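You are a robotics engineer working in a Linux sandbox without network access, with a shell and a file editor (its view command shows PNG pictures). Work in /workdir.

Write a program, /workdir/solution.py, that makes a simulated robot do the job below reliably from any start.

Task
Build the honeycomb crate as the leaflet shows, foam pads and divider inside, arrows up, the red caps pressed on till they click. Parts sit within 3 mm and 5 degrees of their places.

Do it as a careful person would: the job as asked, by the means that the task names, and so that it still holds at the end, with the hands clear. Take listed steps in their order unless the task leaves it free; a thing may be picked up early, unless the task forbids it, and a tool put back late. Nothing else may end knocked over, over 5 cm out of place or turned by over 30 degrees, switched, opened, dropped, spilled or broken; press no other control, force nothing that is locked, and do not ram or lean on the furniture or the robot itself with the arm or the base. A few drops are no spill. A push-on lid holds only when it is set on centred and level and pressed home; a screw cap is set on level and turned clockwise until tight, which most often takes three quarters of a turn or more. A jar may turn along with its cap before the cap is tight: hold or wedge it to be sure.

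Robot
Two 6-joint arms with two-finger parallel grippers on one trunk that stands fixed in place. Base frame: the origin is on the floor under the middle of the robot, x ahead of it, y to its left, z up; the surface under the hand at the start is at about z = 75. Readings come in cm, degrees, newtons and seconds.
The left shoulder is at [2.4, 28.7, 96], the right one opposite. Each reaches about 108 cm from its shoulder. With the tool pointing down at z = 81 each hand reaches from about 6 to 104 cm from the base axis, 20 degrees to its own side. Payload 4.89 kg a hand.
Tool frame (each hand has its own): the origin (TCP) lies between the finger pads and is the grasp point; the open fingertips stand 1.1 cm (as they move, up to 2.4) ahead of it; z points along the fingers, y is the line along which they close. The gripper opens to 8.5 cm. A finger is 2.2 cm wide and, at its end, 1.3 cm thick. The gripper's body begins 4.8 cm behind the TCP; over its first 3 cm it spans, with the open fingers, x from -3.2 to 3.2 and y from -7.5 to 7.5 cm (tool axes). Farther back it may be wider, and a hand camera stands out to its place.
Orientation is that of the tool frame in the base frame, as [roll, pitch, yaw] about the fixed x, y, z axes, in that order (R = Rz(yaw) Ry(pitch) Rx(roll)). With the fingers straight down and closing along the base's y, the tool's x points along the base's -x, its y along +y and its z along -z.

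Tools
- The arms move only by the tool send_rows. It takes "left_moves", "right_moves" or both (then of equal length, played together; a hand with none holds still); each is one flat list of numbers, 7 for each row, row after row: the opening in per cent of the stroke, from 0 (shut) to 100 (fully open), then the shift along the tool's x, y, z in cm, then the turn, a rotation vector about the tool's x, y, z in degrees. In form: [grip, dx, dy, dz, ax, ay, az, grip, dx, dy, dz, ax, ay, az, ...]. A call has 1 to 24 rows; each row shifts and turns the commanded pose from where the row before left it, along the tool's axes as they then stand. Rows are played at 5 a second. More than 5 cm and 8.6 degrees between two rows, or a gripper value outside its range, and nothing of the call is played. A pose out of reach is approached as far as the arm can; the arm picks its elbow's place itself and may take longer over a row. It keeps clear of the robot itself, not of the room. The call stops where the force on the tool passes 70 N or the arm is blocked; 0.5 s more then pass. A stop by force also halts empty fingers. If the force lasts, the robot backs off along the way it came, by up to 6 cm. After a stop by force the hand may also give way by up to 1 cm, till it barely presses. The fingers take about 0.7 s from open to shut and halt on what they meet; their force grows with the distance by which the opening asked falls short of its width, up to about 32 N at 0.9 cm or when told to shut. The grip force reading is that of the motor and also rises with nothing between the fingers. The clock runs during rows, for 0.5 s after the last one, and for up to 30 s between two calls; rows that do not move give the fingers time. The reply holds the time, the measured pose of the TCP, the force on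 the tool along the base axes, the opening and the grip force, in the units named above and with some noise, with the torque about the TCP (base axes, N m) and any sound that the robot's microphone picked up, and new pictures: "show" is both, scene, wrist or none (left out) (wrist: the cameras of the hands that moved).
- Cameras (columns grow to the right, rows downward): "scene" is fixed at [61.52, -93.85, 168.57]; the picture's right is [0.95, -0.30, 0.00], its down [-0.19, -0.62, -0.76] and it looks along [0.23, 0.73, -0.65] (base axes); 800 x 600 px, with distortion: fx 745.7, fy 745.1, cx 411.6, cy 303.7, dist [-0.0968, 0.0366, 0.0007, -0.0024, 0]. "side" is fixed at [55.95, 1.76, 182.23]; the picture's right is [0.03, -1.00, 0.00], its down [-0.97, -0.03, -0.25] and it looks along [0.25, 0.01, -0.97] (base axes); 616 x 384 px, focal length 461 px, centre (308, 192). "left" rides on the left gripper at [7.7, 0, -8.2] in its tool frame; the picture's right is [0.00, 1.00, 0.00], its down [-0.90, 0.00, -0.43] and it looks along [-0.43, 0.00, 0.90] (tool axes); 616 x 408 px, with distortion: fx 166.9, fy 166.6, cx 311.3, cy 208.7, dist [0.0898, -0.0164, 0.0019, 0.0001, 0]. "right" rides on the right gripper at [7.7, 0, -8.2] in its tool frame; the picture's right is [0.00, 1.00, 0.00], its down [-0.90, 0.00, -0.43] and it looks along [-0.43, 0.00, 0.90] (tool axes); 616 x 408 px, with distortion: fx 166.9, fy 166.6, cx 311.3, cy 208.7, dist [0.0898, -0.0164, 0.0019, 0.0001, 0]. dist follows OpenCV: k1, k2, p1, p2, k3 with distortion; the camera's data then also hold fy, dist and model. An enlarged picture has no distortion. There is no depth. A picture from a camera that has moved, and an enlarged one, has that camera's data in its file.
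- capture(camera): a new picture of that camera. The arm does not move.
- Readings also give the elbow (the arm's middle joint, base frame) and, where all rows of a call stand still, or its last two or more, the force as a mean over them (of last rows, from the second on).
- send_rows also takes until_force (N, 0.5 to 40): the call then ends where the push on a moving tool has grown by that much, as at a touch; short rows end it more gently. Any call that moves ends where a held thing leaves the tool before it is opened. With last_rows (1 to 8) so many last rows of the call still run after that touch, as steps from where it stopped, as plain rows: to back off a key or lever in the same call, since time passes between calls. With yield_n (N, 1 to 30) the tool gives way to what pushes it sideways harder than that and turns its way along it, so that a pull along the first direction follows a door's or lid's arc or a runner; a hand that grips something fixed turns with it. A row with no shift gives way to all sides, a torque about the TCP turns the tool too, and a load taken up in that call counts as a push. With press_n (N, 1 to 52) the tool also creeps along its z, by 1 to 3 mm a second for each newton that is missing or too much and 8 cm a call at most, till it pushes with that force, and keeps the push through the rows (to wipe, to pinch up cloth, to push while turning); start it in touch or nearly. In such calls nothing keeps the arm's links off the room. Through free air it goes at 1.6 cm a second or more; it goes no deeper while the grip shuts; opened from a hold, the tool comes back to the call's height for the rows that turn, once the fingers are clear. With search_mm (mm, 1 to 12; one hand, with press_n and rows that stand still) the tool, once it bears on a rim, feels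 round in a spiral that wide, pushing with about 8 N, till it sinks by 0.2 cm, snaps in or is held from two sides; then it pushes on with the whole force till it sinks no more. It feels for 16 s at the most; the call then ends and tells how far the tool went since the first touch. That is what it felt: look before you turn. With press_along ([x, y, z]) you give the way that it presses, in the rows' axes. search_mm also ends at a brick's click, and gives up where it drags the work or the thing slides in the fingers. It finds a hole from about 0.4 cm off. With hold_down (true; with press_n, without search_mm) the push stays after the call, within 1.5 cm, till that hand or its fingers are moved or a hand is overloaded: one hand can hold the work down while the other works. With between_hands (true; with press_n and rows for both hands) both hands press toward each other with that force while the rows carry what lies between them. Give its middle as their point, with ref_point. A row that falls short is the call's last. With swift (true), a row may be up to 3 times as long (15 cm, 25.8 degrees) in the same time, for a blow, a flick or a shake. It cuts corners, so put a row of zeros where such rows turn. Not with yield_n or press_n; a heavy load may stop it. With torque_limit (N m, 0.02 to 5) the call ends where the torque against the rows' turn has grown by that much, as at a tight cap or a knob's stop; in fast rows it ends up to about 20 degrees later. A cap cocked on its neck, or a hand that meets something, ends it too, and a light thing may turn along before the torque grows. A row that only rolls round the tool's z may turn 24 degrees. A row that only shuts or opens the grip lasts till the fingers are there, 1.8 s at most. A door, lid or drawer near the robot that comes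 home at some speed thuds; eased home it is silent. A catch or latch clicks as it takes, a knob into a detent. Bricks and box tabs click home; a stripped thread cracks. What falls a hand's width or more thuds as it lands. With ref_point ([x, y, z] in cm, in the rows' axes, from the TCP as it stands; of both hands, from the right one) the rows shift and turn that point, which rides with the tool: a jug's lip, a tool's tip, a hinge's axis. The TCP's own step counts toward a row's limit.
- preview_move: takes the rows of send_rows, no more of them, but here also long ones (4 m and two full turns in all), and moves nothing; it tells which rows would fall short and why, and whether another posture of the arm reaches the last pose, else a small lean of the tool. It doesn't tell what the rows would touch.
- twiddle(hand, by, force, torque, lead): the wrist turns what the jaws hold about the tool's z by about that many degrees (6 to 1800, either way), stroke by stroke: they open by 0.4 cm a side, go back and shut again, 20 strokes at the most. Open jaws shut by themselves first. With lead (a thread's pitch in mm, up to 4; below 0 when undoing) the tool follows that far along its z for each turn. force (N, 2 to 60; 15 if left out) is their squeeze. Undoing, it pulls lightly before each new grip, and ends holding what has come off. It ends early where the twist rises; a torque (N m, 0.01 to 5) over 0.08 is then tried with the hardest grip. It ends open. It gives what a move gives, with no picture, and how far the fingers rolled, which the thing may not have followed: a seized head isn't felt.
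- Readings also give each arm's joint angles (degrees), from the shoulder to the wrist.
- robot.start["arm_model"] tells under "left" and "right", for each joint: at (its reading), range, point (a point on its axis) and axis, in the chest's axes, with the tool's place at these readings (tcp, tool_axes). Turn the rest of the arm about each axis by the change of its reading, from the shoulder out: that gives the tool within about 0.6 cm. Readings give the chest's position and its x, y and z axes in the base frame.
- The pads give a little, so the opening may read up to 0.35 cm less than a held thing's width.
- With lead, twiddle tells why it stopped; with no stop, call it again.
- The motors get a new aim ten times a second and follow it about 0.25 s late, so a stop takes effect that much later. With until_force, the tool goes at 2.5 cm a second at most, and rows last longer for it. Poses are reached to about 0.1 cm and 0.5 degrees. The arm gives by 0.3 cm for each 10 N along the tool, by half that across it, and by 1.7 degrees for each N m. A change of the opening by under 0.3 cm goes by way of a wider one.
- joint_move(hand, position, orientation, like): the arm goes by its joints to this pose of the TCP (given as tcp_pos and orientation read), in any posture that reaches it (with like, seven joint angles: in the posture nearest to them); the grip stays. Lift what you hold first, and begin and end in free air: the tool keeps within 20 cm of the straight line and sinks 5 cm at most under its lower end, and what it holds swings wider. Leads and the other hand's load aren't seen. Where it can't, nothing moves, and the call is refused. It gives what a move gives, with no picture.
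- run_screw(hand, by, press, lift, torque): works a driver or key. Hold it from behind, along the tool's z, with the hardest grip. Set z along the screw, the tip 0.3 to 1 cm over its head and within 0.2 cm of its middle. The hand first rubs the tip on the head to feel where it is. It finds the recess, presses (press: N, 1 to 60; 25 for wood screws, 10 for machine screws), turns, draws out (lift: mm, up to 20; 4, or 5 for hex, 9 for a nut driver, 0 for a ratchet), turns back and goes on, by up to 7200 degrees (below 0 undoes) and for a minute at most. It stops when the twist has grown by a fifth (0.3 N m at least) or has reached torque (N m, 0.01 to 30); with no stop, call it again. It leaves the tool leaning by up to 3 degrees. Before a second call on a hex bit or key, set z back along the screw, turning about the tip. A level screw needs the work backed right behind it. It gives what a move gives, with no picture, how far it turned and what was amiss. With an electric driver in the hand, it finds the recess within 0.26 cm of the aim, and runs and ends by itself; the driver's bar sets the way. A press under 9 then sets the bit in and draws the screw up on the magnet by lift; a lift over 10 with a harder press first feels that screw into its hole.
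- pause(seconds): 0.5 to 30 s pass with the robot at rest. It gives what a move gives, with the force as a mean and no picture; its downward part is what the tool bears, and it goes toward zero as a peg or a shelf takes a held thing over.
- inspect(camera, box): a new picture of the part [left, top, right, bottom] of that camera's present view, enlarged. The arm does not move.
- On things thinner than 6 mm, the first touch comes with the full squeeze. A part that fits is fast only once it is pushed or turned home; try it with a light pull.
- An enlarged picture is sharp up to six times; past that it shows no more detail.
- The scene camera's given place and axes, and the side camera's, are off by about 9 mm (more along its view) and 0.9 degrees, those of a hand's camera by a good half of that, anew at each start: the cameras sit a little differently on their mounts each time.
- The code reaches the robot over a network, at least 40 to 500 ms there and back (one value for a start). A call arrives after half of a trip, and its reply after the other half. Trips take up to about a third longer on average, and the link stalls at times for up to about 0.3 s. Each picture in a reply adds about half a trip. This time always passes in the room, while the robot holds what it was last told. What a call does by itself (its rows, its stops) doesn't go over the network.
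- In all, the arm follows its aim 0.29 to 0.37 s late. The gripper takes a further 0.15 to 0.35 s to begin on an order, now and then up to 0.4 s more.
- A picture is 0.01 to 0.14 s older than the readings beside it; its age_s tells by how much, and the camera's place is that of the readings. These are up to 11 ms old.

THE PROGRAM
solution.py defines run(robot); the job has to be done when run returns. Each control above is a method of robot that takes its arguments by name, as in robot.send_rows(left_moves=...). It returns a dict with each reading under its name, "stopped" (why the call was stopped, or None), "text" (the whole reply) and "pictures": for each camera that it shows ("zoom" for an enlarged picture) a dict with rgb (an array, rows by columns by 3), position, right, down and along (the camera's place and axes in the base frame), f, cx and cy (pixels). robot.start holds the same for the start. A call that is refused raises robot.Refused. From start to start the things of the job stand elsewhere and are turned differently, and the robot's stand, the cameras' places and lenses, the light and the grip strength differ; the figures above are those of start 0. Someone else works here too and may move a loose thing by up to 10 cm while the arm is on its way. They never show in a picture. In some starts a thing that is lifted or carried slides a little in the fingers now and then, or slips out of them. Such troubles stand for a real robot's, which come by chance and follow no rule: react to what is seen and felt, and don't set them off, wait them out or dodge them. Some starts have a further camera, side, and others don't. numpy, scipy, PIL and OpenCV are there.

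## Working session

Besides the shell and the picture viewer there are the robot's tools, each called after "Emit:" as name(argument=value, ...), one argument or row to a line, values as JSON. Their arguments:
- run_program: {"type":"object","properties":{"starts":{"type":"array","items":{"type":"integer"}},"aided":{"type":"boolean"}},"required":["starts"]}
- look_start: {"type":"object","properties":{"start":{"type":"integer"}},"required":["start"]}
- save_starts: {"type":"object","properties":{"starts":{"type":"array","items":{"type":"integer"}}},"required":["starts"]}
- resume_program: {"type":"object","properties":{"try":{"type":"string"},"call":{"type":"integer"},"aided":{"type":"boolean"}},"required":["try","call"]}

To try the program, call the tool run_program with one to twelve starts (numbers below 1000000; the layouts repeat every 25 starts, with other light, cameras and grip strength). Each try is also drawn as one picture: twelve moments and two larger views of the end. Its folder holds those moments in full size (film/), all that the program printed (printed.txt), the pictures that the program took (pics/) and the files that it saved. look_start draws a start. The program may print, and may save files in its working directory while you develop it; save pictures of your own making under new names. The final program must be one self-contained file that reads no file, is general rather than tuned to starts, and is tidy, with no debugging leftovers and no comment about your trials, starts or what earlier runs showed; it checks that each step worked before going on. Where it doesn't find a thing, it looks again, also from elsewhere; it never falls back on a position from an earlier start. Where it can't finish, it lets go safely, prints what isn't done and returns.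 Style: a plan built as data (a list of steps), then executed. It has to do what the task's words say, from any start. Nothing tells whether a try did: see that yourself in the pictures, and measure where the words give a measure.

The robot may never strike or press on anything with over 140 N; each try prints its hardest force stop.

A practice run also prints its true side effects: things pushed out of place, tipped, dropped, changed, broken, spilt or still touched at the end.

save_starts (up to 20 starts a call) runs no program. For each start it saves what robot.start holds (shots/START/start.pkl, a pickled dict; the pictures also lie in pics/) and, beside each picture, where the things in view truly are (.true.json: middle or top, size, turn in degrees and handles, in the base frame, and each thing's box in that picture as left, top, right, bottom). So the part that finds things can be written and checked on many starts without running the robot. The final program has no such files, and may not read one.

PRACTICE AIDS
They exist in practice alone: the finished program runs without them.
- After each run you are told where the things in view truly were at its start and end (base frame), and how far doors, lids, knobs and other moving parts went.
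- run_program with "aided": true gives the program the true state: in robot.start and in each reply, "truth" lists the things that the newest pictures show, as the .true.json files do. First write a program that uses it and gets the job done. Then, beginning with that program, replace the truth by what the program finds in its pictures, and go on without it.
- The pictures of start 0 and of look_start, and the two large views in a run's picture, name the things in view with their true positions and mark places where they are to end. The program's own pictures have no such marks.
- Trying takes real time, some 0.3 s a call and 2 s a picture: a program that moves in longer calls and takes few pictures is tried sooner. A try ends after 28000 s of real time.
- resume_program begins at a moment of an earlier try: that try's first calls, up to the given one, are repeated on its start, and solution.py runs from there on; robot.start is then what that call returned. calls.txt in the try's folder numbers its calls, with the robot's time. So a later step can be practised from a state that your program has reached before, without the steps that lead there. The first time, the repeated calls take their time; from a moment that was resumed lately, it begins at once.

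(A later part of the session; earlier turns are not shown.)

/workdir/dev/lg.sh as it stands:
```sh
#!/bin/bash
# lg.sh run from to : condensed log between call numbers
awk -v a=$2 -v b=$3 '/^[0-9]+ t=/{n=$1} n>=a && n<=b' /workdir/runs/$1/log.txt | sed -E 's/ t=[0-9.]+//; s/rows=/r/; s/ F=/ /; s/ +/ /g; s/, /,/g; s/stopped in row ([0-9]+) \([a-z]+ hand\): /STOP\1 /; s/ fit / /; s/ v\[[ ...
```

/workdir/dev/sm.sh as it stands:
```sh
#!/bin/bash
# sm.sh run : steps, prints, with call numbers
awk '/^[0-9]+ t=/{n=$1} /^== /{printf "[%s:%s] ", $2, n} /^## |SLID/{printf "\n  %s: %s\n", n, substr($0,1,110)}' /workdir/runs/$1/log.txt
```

Emit:
run_program(
  starts=[27,30,34,35,36,38,39,40,41,42],
  aided=true,
)

```text
start 27: the program ran to its end; ended at 1010 s after 553 calls; force stops 0; side effects: none; picture: runs/026_start27/film.png
truly, at the start (base frame, cm): corner post middle [90.5, -16.0, 82.1], turned -90.0 degrees; corner post middle [90.5, -20.0, 82.1], turned 0.0 degrees; corner post middle [89.5, -25.0, 82.1], turned 90.0 degrees; corner post middle [89.5, -31.0, 82.1], turned 180.0 degrees; short wall middle [66.4, -24.5, 80.8], turned -90.0 degrees; short wall middle [69.7, -24.5, 80.8], turned -90.0 degrees; white divider middle [73.0, -24.5, 80.0], turned -90.0 degrees; long wall middle [76.3, -24.5, 80.8], turned -90.0 degrees; long wall middle [79.6, -24.5, 80.8], turned -90.0 degrees; foam pad middle [88.8, 35.3, 76.0], turned -92.0 degrees; foam pad middle [97.1, 30.4, 76.0], turned -87.0 degrees; crate lid middle [74.6, 37.6, 77.2], turned -87.0 degrees; corner cap middle [96.3, 13.4, 75.9], turned -24.0 degrees; corner cap middle [96.1, 2.3, 75.9], turned -12.0 degrees; corner cap middle [89.5, 3.1, 75.9], turned -7.0 degrees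; corner cap middle [91.1, -8.4, 75.9], turned 17.0 degrees
truly, at the end (base frame, cm): corner post middle [81.8, 14.0, 86.6], turned -179.0 degrees; corner post middle [68.6, -6.0, 86.6], turned 0.0 degrees; corner post middle [81.9, -5.9, 86.6], turned 90.0 degrees; corner post middle [68.5, 13.9, 86.6], turned -90.0 degrees; short wall middle [75.2, -6.5, 85.3], turned -180.0 degrees; short wall middle [75.1, 14.5, 85.3], turned 0.0 degrees; white divider middle [75.2, 3.9, 84.5], turned -90.0 degrees; long wall middle [68.0, 3.9, 85.3], turned -90.0 degrees; long wall middle [82.4, 4.0, 85.3], turned -89.0 degrees; foam pad middle [78.9, 4.0, 81.3], turned -90.0 degrees; foam pad middle [71.6, 4.0, 81.3], turned -90.0 degrees; crate lid middle [75.2, 4.0, 92.5], turned -90.0 degrees; corner cap middle [82.3, 14.5, 92.7], turned -30.0 degrees; corner cap middle [82.5, -6.5, 92.7], turned -12.0 degrees; corner cap middle [67.9, 14.5, 92.7], turned -17.0 degrees; corner cap middle [68.0, -6.6, 92.7], turned 20.0 degrees
the lid is not where it was; trying again
The crate is built.
calls 553 pictures 151 cpu 93 clock 1009.5 wall 804 threads 2

start 30: the program ran to its end; ended at 1241 s after 629 calls; force stops 0; side effects: none; picture: runs/026_start30/film.png
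truly, at the start (base frame, cm): corner post middle [90.5, -16.0, 82.1], turned -90.0 degrees; corner post middle [90.5, -20.0, 82.1], turned 0.0 degrees; corner post middle [89.5, -25.0, 82.1], turned 90.0 degrees; corner post middle [89.5, -31.0, 82.1], turned 180.0 degrees; short wall middle [66.4, -24.5, 80.8], turned -90.0 degrees; short wall middle [69.7, -24.5, 80.8], turned -90.0 degrees; white divider middle [73.0, -24.5, 80.0], turned -90.0 degrees; long wall middle [76.3, -24.5, 80.8], turned -90.0 degrees; long wall middle [79.6, -24.5, 80.8], turned -90.0 degrees; foam pad middle [88.9, 31.3, 76.0], turned -94.0 degrees; foam pad middle [100.7, 31.1, 76.0], turned -71.0 degrees; crate lid middle [73.5, 36.2, 77.2], turned -83.0 degrees; corner cap middle [92.2, 18.6, 75.9], turned 16.0 degrees; corner cap middle [93.2, 10.5, 75.9], turned 16.0 degrees; corner cap middle [89.7, 1.3, 75.9], turned 1.0 degrees; corner cap middle [92.7, -4.1, 75.9], turned 29.0 degrees
truly, at the end (base frame, cm): corner post middle [81.8, -5.8, 86.6], turned 89.0 degrees; corner post middle [68.5, -5.8, 86.6], turned 1.0 degrees; corner post middle [81.8, 14.0, 86.6], turned 178.0 degrees; corner post middle [68.5, 14.1, 86.6], turned -90.0 degrees; short wall middle [75.1, -6.3, 85.3], turned 0.0 degrees; short wall middle [75.1, 14.6, 85.3], turned -180.0 degrees; white divider middle [75.1, 4.1, 84.5], turned -90.0 degrees; long wall middle [67.9, 4.1, 85.3], turned -90.0 degrees; long wall middle [82.3, 4.1, 85.3], turned -90.0 degrees; foam pad middle [78.8, 4.0, 81.3], turned -90.0 degrees; foam pad middle [71.5, 4.1, 81.3], turned -90.0 degrees; crate lid middle [75.2, 4.1, 92.5], turned -90.0 degrees; corner cap middle [67.9, 14.6, 92.7], turned 32.0 degrees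; corner cap middle [82.3, 14.6, 92.7], turned -1.0 degrees; corner cap middle [82.3, -6.4, 92.7], turned -3.0 degrees; corner cap middle [67.9, -6.4, 92.7], turned 28.0 degrees
the post is not where it was; trying again
the long wall is not where it was left; trying again
  #403 left [81.92, 15.54, 95.39] [ 1.  -0.4 21.5]  []
The crate is built.
calls 629 pictures 179 cpu 109 clock 1241.2 wall 885 threads 2

start 34: the program ran to its end; ended at 1183 s after 553 calls; force stops 0; side effects: none; picture: runs/026_start34/film.png
truly, at the start (base frame, cm): corner post middle [90.5, -16.0, 82.1], turned -90.0 degrees; corner post middle [90.5, -20.0, 82.1], turned 0.0 degrees; corner post middle [89.5, -25.0, 82.1], turned 90.0 degrees; corner post middle [89.5, -31.0, 82.1], turned 180.0 degrees; short wall middle [66.4, -24.5, 80.8], turned -90.0 degrees; short wall middle [69.7, -24.5, 80.8], turned -90.0 degrees; white divider middle [73.0, -24.5, 80.0], turned -90.0 degrees; long wall middle [76.3, -24.5, 80.8], turned -90.0 degrees; long wall middle [79.6, -24.5, 80.8], turned -90.0 degrees; foam pad middle [87.8, 31.2, 76.0], turned -98.0 degrees; foam pad middle [96.5, 29.1, 76.0], turned -96.0 degrees; crate lid middle [73.0, 36.2, 77.2], turned -92.0 degrees; corner cap middle [92.8, 12.0, 75.9], turned 15.0 degrees; corner cap middle [90.0, 6.0, 75.9], turned -1.0 degrees; corner cap middle [95.5, 0.8, 75.9], turned 18.0 degrees; corner cap middle [96.6, -4.6, 75.9], turned 11.0 degrees
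truly, at the end (base frame, cm): corner post middle [81.8, -5.8, 86.6], turned 88.0 degrees; corner post middle [68.4, -5.9, 86.6], turned 1.0 degrees; corner post middle [81.8, 14.1, 86.6], turned 180.0 degrees; corner post middle [68.5, 14.1, 86.6], turned -90.0 degrees; short wall middle [75.0, -6.4, 85.3], turned 0.0 degrees; short wall middle [75.1, 14.6, 85.3], turned -180.0 degrees; white divider middle [75.1, 4.3, 84.5], turned -90.0 degrees; long wall middle [67.9, 4.0, 85.3], turned -90.0 degrees; long wall middle [82.3, 4.1, 85.3], turned -90.0 degrees; foam pad middle [78.7, 4.1, 81.3], turned -90.0 degrees; foam pad middle [71.6, 4.1, 81.3], turned -90.0 degrees; crate lid middle [75.1, 4.1, 92.5], turned -90.0 degrees; corner cap middle [82.3, 14.6, 92.7], turned 8.0 degrees; corner cap middle [67.9, 14.6, 92.7], turned -14.0 degrees; corner cap middle [82.3, -6.4, 92.7], turned 12.0 degrees; corner cap middle [67.9, -6.4, 92.7], turned 14.0 degrees
The crate is built.
calls 553 pictures 146 cpu 87 clock 1182.4 wall 851 threads 2

start 35: the program ran to its end; ended at 1388 s after 625 calls; force stops 0; side effects: kd short0 on the floor; picture: runs/026_start35/film.png
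truly, at the start (base frame, cm): corner post middle [90.5, -16.0, 82.1], turned -90.0 degrees; corner post middle [90.5, -20.0, 82.1], turned 0.0 degrees; corner post middle [89.5, -25.0, 82.1], turned 90.0 degrees; corner post middle [89.5, -31.0, 82.1], turned 180.0 degrees; short wall middle [66.4, -24.5, 80.8], turned -90.0 degrees; short wall middle [69.7, -24.5, 80.8], turned -90.0 degrees; white divider middle [73.0, -24.5, 80.0], turned -90.0 degrees; long wall middle [76.3, -24.5, 80.8], turned -90.0 degrees; long wall middle [79.6, -24.5, 80.8], turned -90.0 degrees; foam pad middle [88.7, 28.0, 76.0], turned -87.0 degrees; foam pad middle [97.0, 36.5, 76.0], turned -100.0 degrees; crate lid middle [73.5, 38.2, 77.2], turned -88.0 degrees; corner cap middle [92.2, 13.0, 75.9], turned -3.0 degrees; corner cap middle [95.6, 7.7, 75.9], turned -4.0 degrees; corner cap middle [91.6, 0.3, 75.9], turned -12.0 degrees; corner cap middle [97.9, -1.9, 75.9], turned -5.0 degrees
truly, at the end (base frame, cm): corner post middle [81.7, 14.0, 86.6], turned 178.0 degrees; corner post middle [68.5, -5.9, 86.6], turned 0.0 degrees; corner post middle [81.7, -5.9, 86.6], turned 91.0 degrees; corner post middle [68.4, 14.0, 86.6], turned -90.0 degrees; short wall middle [49.9, -22.5, 0.5], turned -93.0 degrees; short wall middle [75.0, 14.6, 85.3], turned -180.0 degrees; white divider middle [75.1, 3.9, 84.5], turned -90.0 degrees; long wall middle [67.9, 4.1, 85.3], turned -90.0 degrees; long wall middle [82.2, 4.0, 85.3], turned -90.0 degrees; foam pad middle [78.8, 3.9, 81.3], turned -90.0 degrees; foam pad middle [71.4, 4.1, 81.3], turned -90.0 degrees; crate lid middle [73.5, 38.2, 77.2], turned -88.0 degrees; corner cap middle [88.1, 35.1, 75.9], turned -14.0 degrees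; corner cap middle [88.0, 28.1, 75.9], turned -12.0 degrees; corner cap middle [93.2, 31.9, 75.9], turned -16.0 degrees; corner cap middle [91.1, 41.0, 75.9], turned 62.0 degrees
the long wall is not where it was left; trying again
  #476 right [68.9, -18.55, 98.83] [ 0.9 -0.3 -1.4] stopped in row 9 (right hand): the held thing left the tool; the comma ['heard: thud']
the short wall slipped out of the fingers; trying again
the short wall is not to be found; trying again
Stopped: the short wall is not to be found. Not done:
calls 625 pictures 190 cpu 161 clock 1388.3 wall 966 threads 2

start 36: the program ran to its end; ended at 1097 s after 577 calls; force stops 0; side effects: none; picture: runs/026_start36/film.png
truly, at the start (base frame, cm): corner post middle [90.5, -16.0, 82.1], turned -90.0 degrees; corner post middle [90.5, -20.0, 82.1], turned 0.0 degrees; corner post middle [89.5, -25.0, 82.1], turned 90.0 degrees; corner post middle [89.5, -31.0, 82.1], turned 180.0 degrees; short wall middle [66.4, -24.5, 80.8], turned -90.0 degrees; short wall middle [69.7, -24.5, 80.8], turned -90.0 degrees; white divider middle [73.0, -24.5, 80.0], turned -90.0 degrees; long wall middle [76.3, -24.5, 80.8], turned -90.0 degrees; long wall middle [79.6, -24.5, 80.8], turned -90.0 degrees; foam pad middle [90.3, 28.9, 76.0], turned -89.0 degrees; foam pad middle [98.8, 26.1, 76.0], turned -96.0 degrees; crate lid middle [75.4, 36.1, 77.2], turned -90.0 degrees; corner cap middle [96.5, 2.1, 75.9], turned 8.0 degrees; corner cap middle [92.1, 11.6, 75.9], turned 14.0 degrees; corner cap middle [90.5, 2.5, 75.9], turned 20.0 degrees; corner cap middle [89.4, -5.9, 75.9], turned -6.0 degrees
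truly, at the end (base frame, cm): corner post middle [81.8, 14.0, 86.6], turned 179.0 degrees; corner post middle [68.4, -5.9, 86.6], turned 0.0 degrees; corner post middle [81.8, -5.9, 86.6], turned 89.0 degrees; corner post middle [68.6, 14.0, 86.6], turned -89.0 degrees; short wall middle [75.0, -6.5, 85.3], turned 180.0 degrees; short wall middle [75.2, 14.6, 85.3], turned 180.0 degrees; white divider middle [75.2, 4.1, 84.5], turned -91.0 degrees; long wall middle [68.0, 4.0, 85.3], turned -91.0 degrees; long wall middle [82.3, 4.0, 85.3], turned -90.0 degrees; foam pad middle [78.9, 4.0, 81.3], turned -90.0 degrees; foam pad middle [71.3, 4.1, 81.3], turned -90.0 degrees; crate lid middle [75.2, 4.0, 92.5], turned -90.0 degrees; corner cap middle [67.9, -6.5, 92.7], turned 9.0 degrees; corner cap middle [68.0, 14.6, 92.7], turned 6.0 degrees; corner cap middle [82.4, 14.5, 92.7], turned 10.0 degrees; corner cap middle [82.3, -6.5, 92.7], turned -12.0 degrees
the short wall is not where it was; trying again
The crate is built.
calls 577 pictures 149 cpu 90 clock 1096.7 wall 806 threads 2

start 38: the program ran to its end; ended at 1315 s after 688 calls; force stops 0; side effects: none; picture: runs/026_start38/film.png
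truly, at the start (base frame, cm): corner post middle [90.5, -16.0, 82.1], turned -90.0 degrees; corner post middle [90.5, -20.0, 82.1], turned 0.0 degrees; corner post middle [89.5, -25.0, 82.1], turned 90.0 degrees; corner post middle [89.5, -31.0, 82.1], turned 180.0 degrees; short wall middle [66.4, -24.5, 80.8], turned -90.0 degrees; short wall middle [69.7, -24.5, 80.8], turned -90.0 degrees; white divider middle [73.0, -24.5, 80.0], turned -90.0 degrees; long wall middle [76.3, -24.5, 80.8], turned -90.0 degrees; long wall middle [79.6, -24.5, 80.8], turned -90.0 degrees; foam pad middle [89.2, 31.7, 76.0], turned -94.0 degrees; foam pad middle [96.4, 31.5, 76.0], turned -92.0 degrees; crate lid middle [74.9, 36.1, 77.2], turned -92.0 degrees; corner cap middle [96.8, 2.5, 75.9], turned 3.0 degrees; corner cap middle [91.4, 12.6, 75.9], turned -21.0 degrees; corner cap middle [89.9, 7.2, 75.9], turned -17.0 degrees; corner cap middle [93.9, -6.7, 75.9], turned -2.0 degrees
truly, at the end (base frame, cm): corner post middle [81.9, 14.0, 86.6], turned -180.0 degrees; corner post middle [68.6, -5.8, 86.6], turned 3.0 degrees; corner post middle [81.9, -5.9, 86.6], turned 89.0 degrees; corner post middle [68.6, 14.1, 86.6], turned -89.0 degrees; short wall middle [75.2, -6.3, 85.3], turned 180.0 degrees; short wall middle [75.2, 14.6, 85.3], turned 0.0 degrees; white divider middle [75.3, 4.0, 84.5], turned -90.0 degrees; long wall middle [68.0, 4.1, 85.3], turned -90.0 degrees; long wall middle [82.5, 4.1, 85.3], turned -90.0 degrees; foam pad middle [79.0, 4.0, 81.3], turned -90.0 degrees; foam pad middle [71.6, 4.1, 81.3], turned -90.0 degrees; crate lid middle [75.2, 4.0, 92.5], turned -90.0 degrees; corner cap middle [68.0, -6.4, 92.7], turned 27.0 degrees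; corner cap middle [82.4, 14.6, 92.7], turned -27.0 degrees; corner cap middle [68.0, 14.6, 92.7], turned -28.0 degrees; corner cap middle [82.4, -6.4, 92.7], turned 1.0 degrees
the pad is not where it was; trying again
there is no free way for the right hand; trying again
The crate is built.
calls 688 pictures 180 cpu 112 clock 1314.7 wall 958 threads 2

start 39: the program ran to its end; ended at 1056 s after 526 calls; force stops 0; side effects: none; picture: runs/026_start39/film.png
truly, at the start (base frame, cm): corner post middle [90.5, -16.0, 82.1], turned -90.0 degrees; corner post middle [90.5, -20.0, 82.1], turned 0.0 degrees; corner post middle [89.5, -25.0, 82.1], turned 90.0 degrees; corner post middle [89.5, -31.0, 82.1], turned 180.0 degrees; short wall middle [66.4, -24.5, 80.8], turned -90.0 degrees; short wall middle [69.7, -24.5, 80.8], turned -90.0 degrees; white divider middle [73.0, -24.5, 80.0], turned -90.0 degrees; long wall middle [76.3, -24.5, 80.8], turned -90.0 degrees; long wall middle [79.6, -24.5, 80.8], turned -90.0 degrees; foam pad middle [89.2, 31.0, 76.0], turned -89.0 degrees; foam pad middle [97.5, 28.5, 76.0], turned -88.0 degrees; crate lid middle [73.6, 38.1, 77.2], turned -101.0 degrees; corner cap middle [90.5, 14.8, 75.9], turned 1.0 degrees; corner cap middle [92.7, 9.8, 75.9], turned -15.0 degrees; corner cap middle [90.1, 2.6, 75.9], turned -2.0 degrees; corner cap middle [96.1, 0.4, 75.9], turned -23.0 degrees
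truly, at the end (base frame, cm): corner post middle [81.8, 13.9, 86.6], turned 179.0 degrees; corner post middle [68.6, -6.0, 86.6], turned 0.0 degrees; corner post middle [81.9, -6.1, 86.6], turned 89.0 degrees; corner post middle [68.5, 13.9, 86.6], turned -90.0 degrees; short wall middle [75.2, -6.6, 85.3], turned 0.0 degrees; short wall middle [75.1, 14.4, 85.3], turned 0.0 degrees; white divider middle [75.2, 4.0, 84.5], turned -90.0 degrees; long wall middle [68.0, 3.9, 85.3], turned -90.0 degrees; long wall middle [82.4, 3.9, 85.3], turned -90.0 degrees; foam pad middle [78.9, 3.8, 81.3], turned -90.0 degrees; foam pad middle [71.5, 3.8, 81.3], turned -90.0 degrees; crate lid middle [75.2, 3.9, 92.5], turned -90.0 degrees; corner cap middle [68.0, 14.4, 92.7], turned -17.0 degrees; corner cap middle [82.4, 14.4, 92.7], turned -21.0 degrees; corner cap middle [82.4, -6.6, 92.7], turned 24.0 degrees; corner cap middle [68.0, -6.6, 92.7], turned -35.0 degrees
The crate is built.
calls 526 pictures 138 cpu 85 clock 1056.2 wall 782 threads 2

start 40: the program ran to its end; ended at 553 s after 234 calls; force stops 0; side effects: none; picture: runs/026_start40/film.png
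truly, at the start (base frame, cm): corner post middle [90.5, -16.0, 82.1], turned -90.0 degrees; corner post middle [90.5, -20.0, 82.1], turned 0.0 degrees; corner post middle [89.5, -25.0, 82.1], turned 90.0 degrees; corner post middle [89.5, -31.0, 82.1], turned 180.0 degrees; short wall middle [66.4, -24.5, 80.8], turned -90.0 degrees; short wall middle [69.7, -24.5, 80.8], turned -90.0 degrees; white divider middle [73.0, -24.5, 80.0], turned -90.0 degrees; long wall middle [76.3, -24.5, 80.8], turned -90.0 degrees; long wall middle [79.6, -24.5, 80.8], turned -90.0 degrees; foam pad middle [89.3, 28.2, 76.0], turned -87.0 degrees; foam pad middle [96.6, 29.1, 76.0], turned -91.0 degrees; crate lid middle [73.7, 36.8, 77.2], turned -82.0 degrees; corner cap middle [94.3, 16.3, 75.9], turned -9.0 degrees; corner cap middle [90.8, 11.2, 75.9], turned 4.0 degrees; corner cap middle [90.0, -0.6, 75.9], turned 0.0 degrees; corner cap middle [96.8, -0.3, 75.9], turned 33.0 degrees
truly, at the end (base frame, cm): corner post middle [90.5, -16.0, 82.1], turned -90.0 degrees; corner post middle [90.5, -20.0, 82.1], turned 0.0 degrees; corner post middle [89.5, -25.0, 82.1], turned 90.0 degrees; corner post middle [89.5, -31.0, 82.1], turned 180.0 degrees; short wall middle [66.4, -24.5, 80.8], turned -90.0 degrees; short wall middle [69.7, -24.5, 80.8], turned -90.0 degrees; white divider middle [73.0, -24.5, 80.0], turned -90.0 degrees; long wall middle [76.3, -24.5, 80.8], turned -90.0 degrees; long wall middle [79.6, -24.5, 80.8], turned -90.0 degrees; foam pad middle [78.9, 4.2, 81.3], turned -90.0 degrees; foam pad middle [86.9, 29.4, 76.0], turned -95.0 degrees; crate lid middle [73.4, 36.8, 77.2], turned -83.0 degrees; corner cap middle [94.3, 16.3, 75.9], turned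 -9.0 degrees; corner cap middle [90.8, 11.2, 75.9], turned 4.0 degrees; corner cap middle [90.0, -0.6, 75.9], turned 0.0 degrees; corner cap middle [96.8, -0.3, 75.9], turned 33.0 degrees
the pad slipped out of the fingers; trying again
the pad is not where it was; trying again
the pad is not where it was; trying again
the pad is not where it was; trying again
the pad is not where it was; trying again
the fingers did not get hold of the pad; trying again
there is no free way for the left hand; trying again
Stopped: there is no free way for the left hand. Not done:
there is no free way for the left hand
calls 234 pictures 94 cpu 81 clock 553.1 wall 444 threads 2

start 41: the program ran to its end; ended at 1033 s after 538 calls; force stops 0; side effects: none; picture: runs/026_start41/film.png
truly, at the start (base frame, cm): corner post middle [90.5, -16.0, 82.1], turned -90.0 degrees; corner post middle [90.5, -20.0, 82.1], turned 0.0 degrees; corner post middle [89.5, -25.0, 82.1], turned 90.0 degrees; corner post middle [89.5, -31.0, 82.1], turned 180.0 degrees; short wall middle [66.4, -24.5, 80.8], turned -90.0 degrees; short wall middle [69.7, -24.5, 80.8], turned -90.0 degrees; white divider middle [73.0, -24.5, 80.0], turned -90.0 degrees; long wall middle [76.3, -24.5, 80.8], turned -90.0 degrees; long wall middle [79.6, -24.5, 80.8], turned -90.0 degrees; foam pad middle [88.8, 32.0, 76.0], turned -83.0 degrees; foam pad middle [97.0, 31.0, 76.0], turned -90.0 degrees; crate lid middle [72.1, 34.1, 77.2], turned -90.0 degrees; corner cap middle [90.1, 12.0, 75.9], turned 20.0 degrees; corner cap middle [95.9, 5.9, 75.9], turned -19.0 degrees; corner cap middle [91.6, -0.5, 75.9], turned -2.0 degrees; corner cap middle [91.3, -6.3, 75.9], turned -15.0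 degrees
truly, at the end (base frame, cm): corner post middle [81.8, -5.9, 86.6], turned 87.0 degrees; corner post middle [68.4, -6.0, 86.6], turned 0.0 degrees; corner post middle [81.7, 14.0, 86.6], turned -179.0 degrees; corner post middle [68.4, 13.9, 86.6], turned -91.0 degrees; short wall middle [75.0, -6.4, 85.3], turned 0.0 degrees; short wall middle [75.1, 14.5, 85.3], turned -180.0 degrees; white divider middle [75.1, 4.1, 84.5], turned -90.0 degrees; long wall middle [67.9, 4.0, 85.3], turned -90.0 degrees; long wall middle [82.4, 4.0, 85.3], turned -90.0 degrees; foam pad middle [78.8, 4.0, 81.3], turned -90.0 degrees; foam pad middle [71.5, 4.0, 81.3], turned -89.0 degrees; crate lid middle [75.1, 3.9, 92.5], turned -90.0 degrees; corner cap middle [82.3, 14.5, 92.7], turned 15.0 degrees; corner cap middle [82.3, -6.5, 92.7], turned 10.0 degrees; corner cap middle [67.9, 14.5, 92.7], turned -31.0 degrees; corner cap middle [67.9, -6.5, 92.7], turned -1.0 degrees
The crate is built.
calls 538 pictures 140 cpu 87 clock 1032.9 wall 801 threads 2

start 42: the program ran to its end; ended at 1188 s after 583 calls; force stops 0; side effects: none; picture: runs/026_start42/film.png
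truly, at the start (base frame, cm): corner post middle [90.5, -16.0, 82.1], turned -90.0 degrees; corner post middle [90.5, -20.0, 82.1], turned 0.0 degrees; corner post middle [89.5, -25.0, 82.1], turned 90.0 degrees; corner post middle [89.5, -31.0, 82.1], turned 180.0 degrees; short wall middle [66.4, -24.5, 80.8], turned -90.0 degrees; short wall middle [69.7, -24.5, 80.8], turned -90.0 degrees; white divider middle [73.0, -24.5, 80.0], turned -90.0 degrees; long wall middle [76.3, -24.5, 80.8], turned -90.0 degrees; long wall middle [79.6, -24.5, 80.8], turned -90.0 degrees; foam pad middle [89.2, 28.9, 76.0], turned -97.0 degrees; foam pad middle [97.8, 31.8, 76.0], turned -100.0 degrees; crate lid middle [73.6, 34.3, 77.2], turned -85.0 degrees; corner cap middle [92.0, 14.1, 75.9], turned -1.0 degrees; corner cap middle [93.8, 7.5, 75.9], turned -25.0 degrees; corner cap middle [93.4, 1.6, 75.9], turned 24.0 degrees; corner cap middle [90.1, -4.8, 75.9], turned -26.0 degrees
truly, at the end (base frame, cm): corner post middle [81.7, 14.0, 86.6], turned 180.0 degrees; corner post middle [68.4, -5.9, 86.6], turned 0.0 degrees; corner post middle [81.7, -5.9, 86.6], turned 90.0 degrees; corner post middle [68.4, 14.0, 86.6], turned -90.0 degrees; short wall middle [75.0, -6.5, 85.3], turned 180.0 degrees; short wall middle [75.0, 14.5, 85.3], turned 0.0 degrees; white divider middle [75.1, 4.0, 84.5], turned -90.0 degrees; long wall middle [67.9, 4.1, 85.3], turned -90.0 degrees; long wall middle [82.3, 4.0, 85.3], turned -90.0 degrees; foam pad middle [78.8, 4.0, 81.3], turned -90.0 degrees; foam pad middle [71.3, 4.2, 81.3], turned -90.0 degrees; crate lid middle [75.1, 4.0, 92.5], turned -90.0 degrees; corner cap middle [67.9, 14.6, 92.7], turned -9.0 degrees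; corner cap middle [82.3, 14.5, 92.7], turned -40.0 degrees; corner cap middle [82.3, -6.5, 92.7], turned 50.0 degrees; corner cap middle [67.9, -6.4, 92.7], turned -26.0 degrees
The crate is built.
calls 583 pictures 144 cpu 87 clock 1187.5 wall 873 threads 2
```

```bash
cd /workdir; for r in 30 35 38 40; do echo "--- $r"; dev/sm.sh 026_start$r; echo; done; dev/lg.sh 026_start35 466 480
```

```text
--- 30
[0:] [1:32] [2:66] [3:83] [4:102] [5:178] [6:199] [7:218] [8:237] 
  241: ## the post is not where it was; trying again
[9:287] [10:308] [11:317] 
  343: ## the long wall is not where it was left; trying again

  403: ##   #403 left [81.92, 15.54, 95.39] [ 1.  -0.4 21.5]  []

  418:    hold long wall True 1.15 0.8 SLID
[12:431] [13:455] [14:463] [15:487] [16:511] [17:519] [18:538] [19:558] [20:577] [21:598] [22:617] 
  626: ## The crate is built.

  629: ## calls 629 pictures 179 cpu 109 clock 1241.2 wall 885 threads 2

--- 35
[0:] [1:32] [2:66] [3:85] [4:119] [5:205] [6:225] [7:248] [8:270] [9:299] 
  310:    hold divider True 1.31 1.5 SLID
[10:317] [11:326] 
  347: ## the long wall is not where it was left; trying again
[12:396] [13:429] [14:439] 
  452:    hold short wall True 0.71 4.4 SLID
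[15:465] 
  476: ##   #476 right [68.9, -18.55, 98.83] [ 0.9 -0.3 -1.4] stopped in row 9 (right hand): the held thing left the 

  476: ## the short wall slipped out of the fingers; trying again

  551: ## the short wall is not to be found; trying again

  622: ## Stopped: the short wall is not to be found. Not done:

  625: ## calls 625 pictures 190 cpu 161 clock 1388.3 wall 966 threads 2

--- 38
[0:] [1:32] [2:59] [3:78] 
  82: ## the pad is not where it was; trying again
[4:121] [5:201] [6:224] [7:249] [8:298] [9:321] [10:342] [11:350] [12:376] [13:403] [14:411] 
  463: ## there is no free way for the right hand; trying again
[15:528] [16:554] [17:563] [18:584] [19:608] [20:630] [21:652] [22:674] 
  682: ## The crate is built.

  688: ## calls 688 pictures 180 cpu 112 clock 1314.7 wall 958 threads 2

--- 40
[0:] [1:32] [2:59] [3:77] 
  87: ## the pad slipped out of the fingers; trying again

  108: ## the pad is not where it was; trying again

  133: ## the pad is not where it was; trying again

  160: ## the pad is not where it was; trying again

  189: ## the pad is not where it was; trying again

  227: ## the fingers did not get hold of the pad; trying again

  227: ## there is no free way for the left hand; trying again

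  227: ## Stopped: there is no free way for the left hand. Not done:

  227: ## there is no free way for the left hand

  227: ## there is no free way for the left hand

  227: ## there is no free way for the left hand

  227: ## there is no free way for the left hand

  234: ## calls 234 pictures 94 cpu 81 clock 553.1 wall 444 threads 2

468 R r17 [66.37,-26.86,97.67] [179.9,0.3,-90.2] w=1.97 [-0.6 0.2 0.4] 
469 R r15 10 [66.41,-26.87,90.37] [180.0,0.3,-90.2] w=1.97 [-0.3 -0.1 -0.4] 
 fit263 short wall [ 66.39 -24.23 75.8 0. 0. 89.91] e=0.91 c=0.88 err [-0.01 0.27 -0.03] tilt 0.0/0
 fit264 short wall [ 66.39 -24.23 75.8 0. 0. 89.91] e=0.91 c=0.88 err [-0.01 0.27 -0.03] tilt 0.0/0
 fit265 short wall [ 66.39 -24.23 75.8 0. 0. 89.91] e=0.91 c=0.88 err [-0.01 0.27 -0.03] tilt 0.0/0
471 R r1 6 [66.41,-26.63,90.29] [180.0,0.3,-90.2] w=1.97 [-0.4 -0.2 0.3] 
472 R r10 6 [66.31,-26.6,85.73] [179.9,0.3,-90.2] w=1.97 [-0.5 -0.4 0.5] 
473 R r1 6 [66.43,-26.64,85.32] [179.9,0.3,-90.2] w=1.97 [-0.4 0. 0. ] 
474 R r1 [66.43,-26.64,85.33] [180.0,0.3,-90.2] w=0.98 [ 0.5 -0.3 -0.3] 
475 R r6 20 [66.46,-26.57,88.29] [179.9,0.3,-90.2] w=0.98 [-0.2 -0.6 1.1] 
476 R r15 [68.9,-18.55,98.83] [179.8,0.3,-126.5] w=0.0 [ 0.9 -0.3 -1.4] STOP9 the held thing L the tool; the commanded pose is now the 
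## #476 R [68.9,-18.55,98.83] [ 0.9 -0.3 -1.4] STOP9 the held thing L the tool; the comma ['heard: thud']
## the short wall slipped out of the fingers; trying again
477 R r9 [69.7,-13.92,107.78] [-179.9,0.0,-79.7] w=8.53 [ 0.3 -0.1 0.5] 
479 R r20 [61.27,-13.26,106.44] [179.9,24.0,160.2] w=8.53 [ 0. -0.2 0. ] 
```

View /workdir/runs/026_start40/film.png

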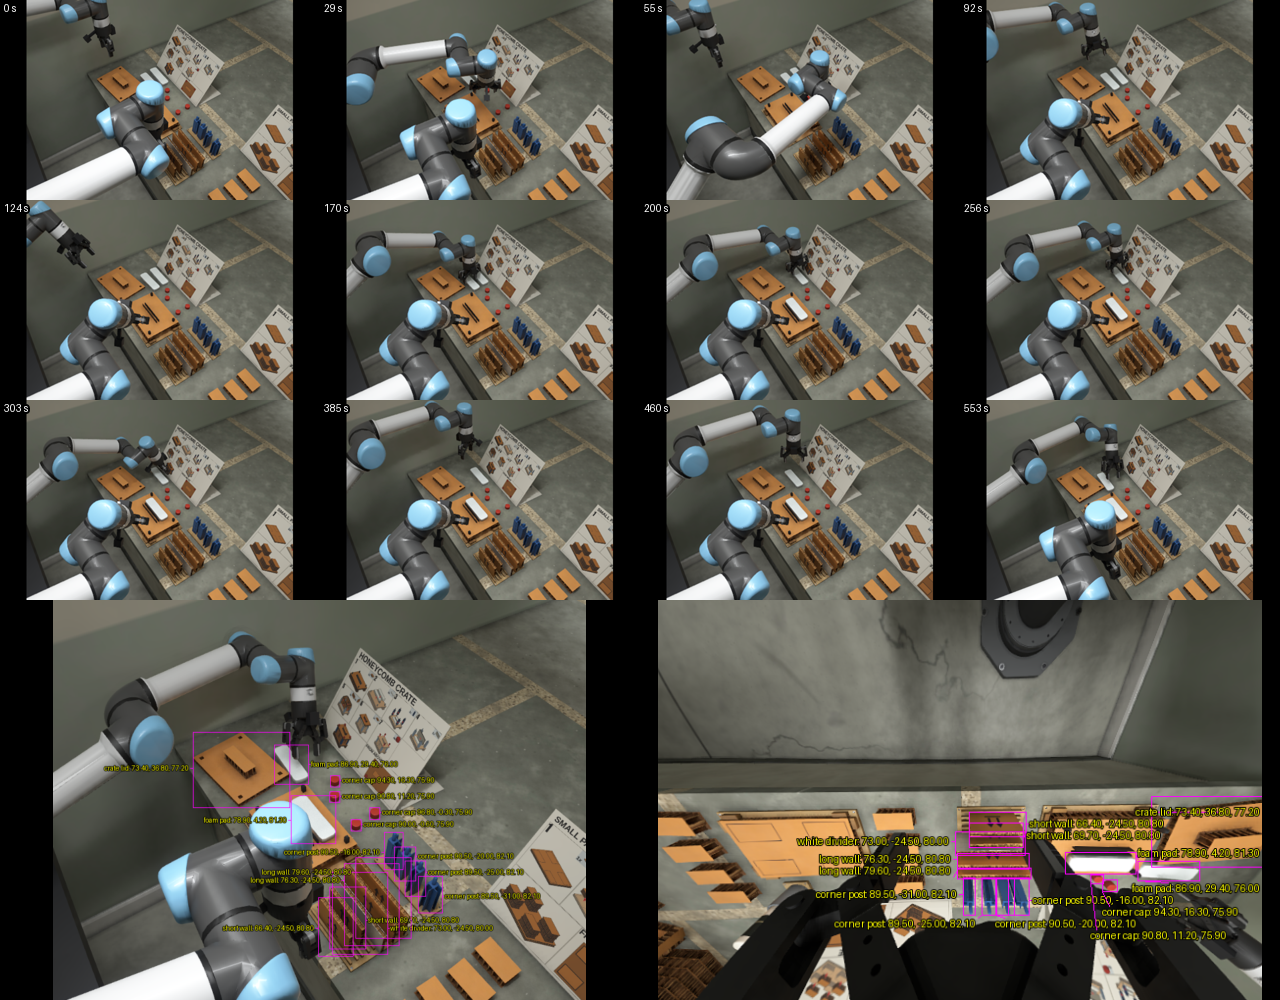

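```bash
cd /workdir; dev/lg.sh 026_start40 78 228 150 | grep -v "^[0-9]* [LR] r[0-9]* \[" | cut -c1-140
```

```text
81 L r13 10 [95.88,28.82,81.5] [173.8,-0.2,88.9] w=6.59 [-0.2 -0.7 0.4] 
 fit60 pad [96.59 29.02 75.01 0. 0. 88.38] e=0.96 c=0.94 err [-0.01 -0.08 -0.02] tilt 0.0/0
 fit61 pad [96.59 29.02 75.01 0. 0. 88.38] e=0.96 c=0.94 err [-0.01 -0.08 -0.02] tilt 0.0/0
 fit62 pad [96.59 29.02 75.01 0. 0. 88.38] e=0.96 c=0.94 err [-0.01 -0.08 -0.02] tilt 0.0/0
83 L r1 6 [96.01,29.03,81.56] [173.8,-0.2,88.4] w=6.59 [ 0. 0.3 -0.4] 
84 L r7 6 [96.29,28.98,78.44] [173.8,-0.2,88.4] w=6.59 [ 0.8 0. -0.4] 
85 L r1 6 [96.43,29.04,78.14] [173.8,-0.2,88.4] w=6.59 [ 0.8 0. -0.1] 
87 L r6 20 [96.45,29.08,81.22] [173.7,-0.2,88.4] w=0.01 [ 0. 0.7 -0.3] STOP6 the held thing left the tool; the commanded pose is now the mea
## the pad slipped out of the fingers; trying again
 fit63 pad [95.85 28.97 76.5 3.17 -1.19 89.11] e=0.79 c=0.99 err [-0.9 -0.15 1.47] tilt 3.4/0
 fit64 pad [71.55 4.01 80.3 0.36 -0.26 91.27] e=0.00 c=0.00 err [-7.35 -0.19 -0.02] tilt 0.4/0
 fit65 pad [96.06 28.96 76.5 3.17 -1.19 89.36] e=0.67 c=0.96 err [-0.69 -0.16 1.47] tilt 3.4/0
 fit66 pad [95.97 28.91 76.58 8.49 0.59 88.55] e=0.75 c=0.96 err [-0.69 -0.18 1.55] tilt 8.5/0
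 fit67 pad [95.97 28.92 76.58 8.49 0.59 88.56] e=0.75 c=0.96 err [-0.69 -0.18 1.55] tilt 8.5/0
 fit68 pad [96.15 29.23 76.01 1.27 3.42 86.23] e=0.74 c=0.99 err [-0.62 0.18 0.98] tilt 3.6/0
 fit69 base [75.23 4.04 80.31 0. 0. 89.75] e=0.92 c=0.97 
 fit70 pad [78.91 4.16 80.31 -0.5 -0.21 89.88] e=0.97 c=0.98 err [-0. -0.05 -0.01] tilt 0.5/0
 fit71 pad [78.9 4.16 80.31 0. 0. 89.86] e=0.97 c=0.98 err [-0. -0.04 -0.02] tilt 0.0/0
 fit72 pad [96.29 29.44 76.58 8.49 0.59 88.14] e=0.46 c=0.94 err [-0.36 0.34 1.55] tilt 8.5/0
 fit73 pad [96.69 29.44 76.58 8.49 0.59 86.98] e=0.55 c=0.94 err [0.04 0.34 1.55] tilt 8.5/0
 fit74 pad [96.29 29.43 76.58 8.5 0.57 88.29] e=0.48 c=0.94 err [-0.37 0.34 1.55] tilt 8.5/0
## the pad is not where it was; trying again
 fit75 pad [96.38 29.24 75.9 28.57 0.43 88.19] e=0.92 c=0.90 err [0.05 0.13 0.76] tilt 28.6/0
 fit76 pad [71.51 4.07 80.33 0.44 0.03 89.45] e=0.00 c=0.00 err [-7.38 -0.13 0.01] tilt 0.4/0
 fit77 pad [96.43 29.18 75.9 28.57 0.43 88.09] e=0.86 c=0.84 err [0.1 0.07 0.76] tilt 28.6/0
 fit78 pad [96.65 29.16 75.49 26.79 -0.1 88.49] e=0.90 c=0.88 err [0.29 0.05 0.36] tilt 26.8/0
 fit79 pad [96.65 29.16 75.49 26.79 -0.1 88.49] e=0.90 c=0.88 err [0.29 0.05 0.36] tilt 26.8/0
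 fit80 base [75.24 3.99 80.31 0. 0. 89.87] e=0.92 c=0.97 
 fit81 pad [78.98 4.17 80.23 -1.57 0.21 89.93] e=0.97 c=0.98 err [ 0.06 -0.03 -0.1 ] tilt 1.6/0
 fit82 pad [78.94 4.16 80.31 0. 0. 89.91] e=0.97 c=0.98 err [ 0.04 -0.04 -0.02] tilt 0.0/0
131 L r6 6 [100.57,29.06,79.56] [179.8,25.0,178.6] w=0.01 [-0.1 0.3 -1.2] STOP5 the force on the tool changed by as much as was asked; the c
132 L r2 20 [101.15,29.02,79.85] [179.8,25.1,178.5] w=0.01 [-1.5 -0.4 4. ] 
133 L r5 10 [101.13,29.07,81.58] [179.8,25.0,178.6] w=0.01 [ 0.2 -0.3 -0.5] 
 fit83 pad [92.15 29.25 75.49 26.79 -0.1 87.78] e=0.50 c=0.52 err [-4.21 0.13 0.36] tilt 26.8/0
 fit84 pad [91.77 27.43 75.49 26.79 -0.1 88.75] e=0.64 c=0.52 err [-4.59 -1.68 0.36] tilt 26.8/0
 fit85 pad [92.07 27.56 75.49 26.78 -0.19 87.96] e=0.56 c=0.52 err [-4.29 -1.56 0.36] tilt 26.8/0
## the pad is not where it was; trying again
 fit86 pad [91.39 29.87 76.7 35.9 -0.2 88.47] e=0.47 c=0.45 err [-4.84 0.76 1.49] tilt 35.9/0
 fit87 pad [71.24 3.99 81.1 2. -5.3 84.12] e=0.61 c=0.50 err [-7.63 -0.31 0.77] tilt 5.7/0
 fit88 discover pad [96.36 29.1 75.89 28.95 -0.68 88.61] e=0.90 c=0.90 err [ 0.04 -0.02 0.74] tilt 29.0/0
 fit89 discover pad [96.36 29.1 75.89 28.95 -0.68 88.61] e=0.90 c=0.90 err [ 0.04 -0.02 0.74] tilt 29.0/0
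 fit90 discover pad [96.76 29.12 75.01 0. 0. 88.31] e=0.79 c=0.99 err [-0.04 0.02 -0.02] tilt 0.0/0
 fit91 discover pad [96.76 29.12 75.01 0. 0. 88.31] e=0.79 c=0.99 err [-0.04 0.02 -0.02] tilt 0.0/0
 fit92 pad [96.43 29.19 75.89 28.95 -0.68 88.64] e=0.85 c=0.85 err [0.1 0.07 0.74] tilt 29.0/0
 fit93 pad [96.6 29.17 75.61 27.23 0.54 87.97] e=0.90 c=0.88 err [0.24 0.06 0.48] tilt 27.2/0
 fit94 pad [96.59 29.17 75.61 27.23 0.53 87.98] e=0.90 c=0.88 err [0.24 0.06 0.48] tilt 27.2/0
155 L r16 10 [74.58,0.99,101.88] [-179.9,24.0,-100.1] w=8.51 [-0.5 0.3 -0.3] 
 fit95 base [75.19 4. 80.31 0. 0. 89.8 ] e=0.95 c=0.97 
 fit96 pad [78.81 4.08 80.34 2.82 -0.47 89.9 ] e=0.91 c=0.98 err [-0.04 -0.13 0.02] tilt 2.9/0
 fit97 pad [78.86 4.1 80.31 0. 0. 89.89] e=0.91 c=0.98 err [-0.04 -0.1 -0.02] tilt 0.0/0
158 L r7 6 [100.62,28.95,78.33] [-179.7,25.0,178.3] w=0.0 [-0.6 -0.3 -0.6] STOP7 the force on the tool changed by as much as was asked; the 
159 L r2 20 [101.22,28.95,78.44] [-179.6,25.1,178.3] w=0.0 [-1.7 0.2 2.7] 
160 L r8 10 [101.24,29.09,81.88] [-179.7,25.0,178.3] w=0.0 [-0.1 0. -0.1] 
 fit98 pad [92.12 29.27 75.61 27.23 0.54 86.98] e=0.48 c=0.52 err [-4.23 0.16 0.48] tilt 27.2/0
 fit99 pad [91.7 27.58 75.61 27.23 0.54 88.48] e=0.66 c=0.52 err [-4.65 -1.52 0.48] tilt 27.2/0
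 fit100 pad [91.62 24.23 75.78 27.19 1.57 84.98] e=0.43 c=0.42 err [-4.74 -4.88 0.65] tilt 27.2/0
## the pad is not where it was; trying again
 fit101 pad [91.52 28.64 75.48 37.49 8.2 96.47] e=0.34 c=0.67 err [-4.7 -0.28 0.25] tilt 38.3/0
 fit102 pad [71.26 3.99 81.2 2.25 -5.46 84.09] e=0.62 c=0.47 err [-7.61 -0.31 0.87] tilt 5.9/0
 fit103 discover pad [96.45 29.22 75.82 27.2 0.09 88.34] e=0.86 c=0.87 err [0.09 0.11 0.69] tilt 27.2/0
 fit104 discover pad [ 97.35 29.19 77.55 -152.8 0.14 88.33] e=0.86 c=0.86 err [0.1 0.1 0.68] tilt 152.8/0
 fit105 discover pad [96.8 29.1 75.01 0. 0. 88.3 ] e=0.80 c=0.99 err [-0. 0. -0.02] tilt 0.0/0
 fit106 discover pad [96.8 29.1 75.01 0. 0. 88.3 ] e=0.80 c=0.99 err [-0. 0. -0.02] tilt 0.0/0
 fit107 pad [96.48 29.25 75.82 27.2 0.09 88.32] e=0.82 c=0.87 err [0.13 0.14 0.69] tilt 27.2/0
 fit108 pad [96.63 29.12 75.51 26.93 -1.33 89.04] e=0.90 c=0.89 err [ 0.27 -0.01 0.38] tilt 27.0/0
 fit109 pad [96.63 29.11 75.51 26.93 -1.35 89.06] e=0.90 c=0.89 err [ 0.27 -0.01 0.38] tilt 27.0/0
 fit110 base [75.19 4.02 80.31 0. 0. 89.78] e=0.94 c=0.97 
 fit111 pad [78.89 4.13 80.24 0.23 0.14 89.79] e=0.96 c=0.97 err [-0. -0.06 -0.08] tilt 0.3/0
 fit112 pad [78.88 4.14 80.31 0. 0. 89.86] e=0.97 c=0.97 err [-0.02 -0.06 -0.02] tilt 0.0/0
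185 L r7 6 [100.74,29.05,78.11] [-179.9,25.1,179.2] w=0.02 [ 0. -0.2 0. ] 
186 L r1 6 [100.54,29.01,77.99] [180.0,25.1,179.2] w=0.02 [-0.5 -0.2 0. ] 
187 L r10 8 [95.9,29.08,77.93] [-179.9,25.1,179.2] w=0.02 [ 0.1 -0.7 0.4] 
188 L r2 20 [96.56,29.02,77.9] [-179.9,25.0,179.2] w=0.02 [-1.1 -0.6 0.2] 
189 L r9 10 [96.52,29.04,82.01] [180.0,25.1,179.2] w=0.02 [-0.1 0.2 -0.1] 
 fit113 pad [92.63 29.01 75.51 26.93 -1.33 89.57] e=0.43 c=0.77 err [ 0.37 -0.22 0.38] tilt 27.0/0
 fit114 pad [92.63 29.01 75.51 26.93 -1.33 89.57] e=0.42 c=0.77 err [ 0.37 -0.22 0.38] tilt 27.0/0
 fit115 pad [92.63 29. 75.51 26.93 -1.34 89.59] e=0.42 c=0.77 err [ 0.37 -0.22 0.38] tilt 27.0/0
## the pad is not where it was; trying again
 fit116 pad [92.28 29.2 75.71 32.19 -0.5 89.06] e=0.77 c=0.94 err [ 0.1 -0.02 0.53] tilt 32.2/0
 fit117 pad [71.24 3.81 81.07 2.2 -5.35 84.18] e=0.65 c=0.47 err [-7.63 -0.48 0.74] tilt 5.8/0
 fit118 pad [92.27 29.21 75.71 32.19 -0.5 89.24] e=0.68 c=0.90 err [ 0.09 -0.01 0.53] tilt 32.2/0
 fit119 pad [92.32 29.2 75.89 29.05 0.32 89.08] e=0.79 c=0.90 err [ 0.09 -0. 0.75] tilt 29.0/0
 fit120 pad [92.32 29.2 75.89 29.05 0.32 89.08] e=0.79 c=0.90 err [ 0.09 -0. 0.75] tilt 29.0/0
 fit121 base [75.19 4.03 80.31 0. 0. 89.75] e=0.94 c=0.96 
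 fit122 pad [78.92 4.14 80.33 -3.1 -0.56 89.87] e=0.95 c=0.98 err [-0.03 -0.07 0. ] tilt 3.2/0
 fit123 pad [78.86 4.14 80.31 0. 0. 89.84] e=0.95 c=0.98 err [-0.04 -0.06 -0.02] tilt 0.0/0
213 L r6 6 [96.3,29.12,78.21] [179.8,24.9,178.6] w=0.01 [-0.4 0.6 0. ] 
214 L r10 8 [91.73,29.18,78.15] [179.8,25.0,178.6] w=0.01 [-0.5 0.5 -0.6] 
215 L r2 20 [92.32,29.21,78.2] [179.8,24.9,178.6] w=0.01 [ 0.5 -0.9 -0.6] 
216 L r9 10 [92.41,29.14,82.13] [179.8,24.9,178.6] w=0.01 [0. 0.2 0.8] 
 fit124 pad [88.33 29.45 75.89 29.05 0.32 88.33] e=0.66 c=0.80 err [0.2 0.15 0.75] tilt 29.0/0
 fit125 pad [88.34 29.71 75.89 29.05 0.32 88.3 ] e=0.64 c=0.80 err [0.21 0.4 0.75] tilt 29.0/0
 fit126 pad [88.32 29.35 75.9 29.05 0.28 88.41] e=0.65 c=0.77 err [0.19 0.04 0.75] tilt 29.0/0
 fit127 pad [88.57 29.79 75.89 29.05 0.32 88.91] e=0.75 c=0.86 err [0.44 0.49 0.75] tilt 29.0/0
 fit128 pad [88.6 31.58 75.89 29.05 0.32 88.79] e=0.77 c=0.84 err [0.48 2.28 0.75] tilt 29.0/0
 fit129 pad [88.6 31.49 75.88 29.05 0.37 88.83] e=0.73 c=0.84 err [0.47 2.18 0.74] tilt 29.0/0
220 L r2 6 [90.81,26.38,82.58] [-160.5,28.7,98.3] w=6.6 [-0.1 0.1 0.2] 
221 L r1 6 [90.73,26.31,82.37] [-160.4,28.7,98.3] w=6.6 [ 0.4 -0.7 0.5] 
222 L r1 6 [90.83,26.24,82.52] [-160.5,28.7,98.3] w=6.6 [ 0.9 -0.9 -0.8] 
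223 L r8 6 [89.66,25.85,79.06] [-160.4,28.7,98.3] w=6.6 [ 0.6 -0.3 -0.7] 
224 L r1 6 [89.65,25.88,78.7] [-160.5,28.7,98.3] w=6.6 [1. 0.3 0. ] 
227 L r7 6 [90.62,26.2,81.81] [-160.4,28.7,98.3] w=6.62 [0.1 1. 0.2] 
## the fingers did not get hold of the pad; trying again
 fit130 pad [87.46 30.67 75.09 24.44 3.64 82.08] e=0.57 c=0.64 err [ 0.97 1.27 -0.02] tilt 24.7/0
 fit131 pad [72.49 5.12 79.68 -9.58 1.66 88.85] e=0.65 c=0.27 err [-6.57 0.95 -0.66] tilt 9.7/0
 fit132 discover pad [ 86.91 29.49 77. -179.83 -0.05 -94.73] e=0.95 c=0.88 err [0.01 0.09 0.03] tilt 179.8/0
 fit133 discover pad [ 86.92 29.49 75.04 0.09 -0.03 -94.75] e=0.95 c=0.88 err [0.02 0.09 0.02] tilt 0.1/0
 fit134 discover pad [86.92 29.51 75.01 0. 0. 85.28] e=0.95 c=0.88 err [ 0.02 0.11 -0.02] tilt 0.0/0
 fit135 discover pad [86.92 29.51 75.01 0. 0. 85.3 ] e=0.95 c=0.88 err [ 0.02 0.11 -0.02] tilt 0.0/0
 fit136 pad [ 86.9 29.5 77. -179.83 -0.05 -94.75] e=0.95 c=0.90 err [0.01 0.1 0.03] tilt 179.8/0
 fit137 pad [ 86.89 29.52 77. -179.51 -0.12 -94.72] e=0.95 c=0.88 err [0. 0.11 0.03] tilt 179.5/0
 fit138 pad [ 86.9 29.5 77. -179.83 -0.05 -94.75] e=0.95 c=0.90 err [0.01 0.1 0.03] tilt 179.8/0
 fit139 base [75.26 4.06 80.31 0. 0. 90.04] e=0.95 c=0.87 
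 fit140 pad [78.99 4.26 80.28 -0.74 -0.18 90.22] e=0.84 c=0.93 err [ 0.08 0.05 -0.05] tilt 0.8/0
## there is no free way for the L hand; trying again
## Stopped: there is no free way for the L hand. Not done:
## there is no free way for the L hand
## there is no free way for the L hand
## there is no free way for the L hand
## there is no free way for the L hand
```

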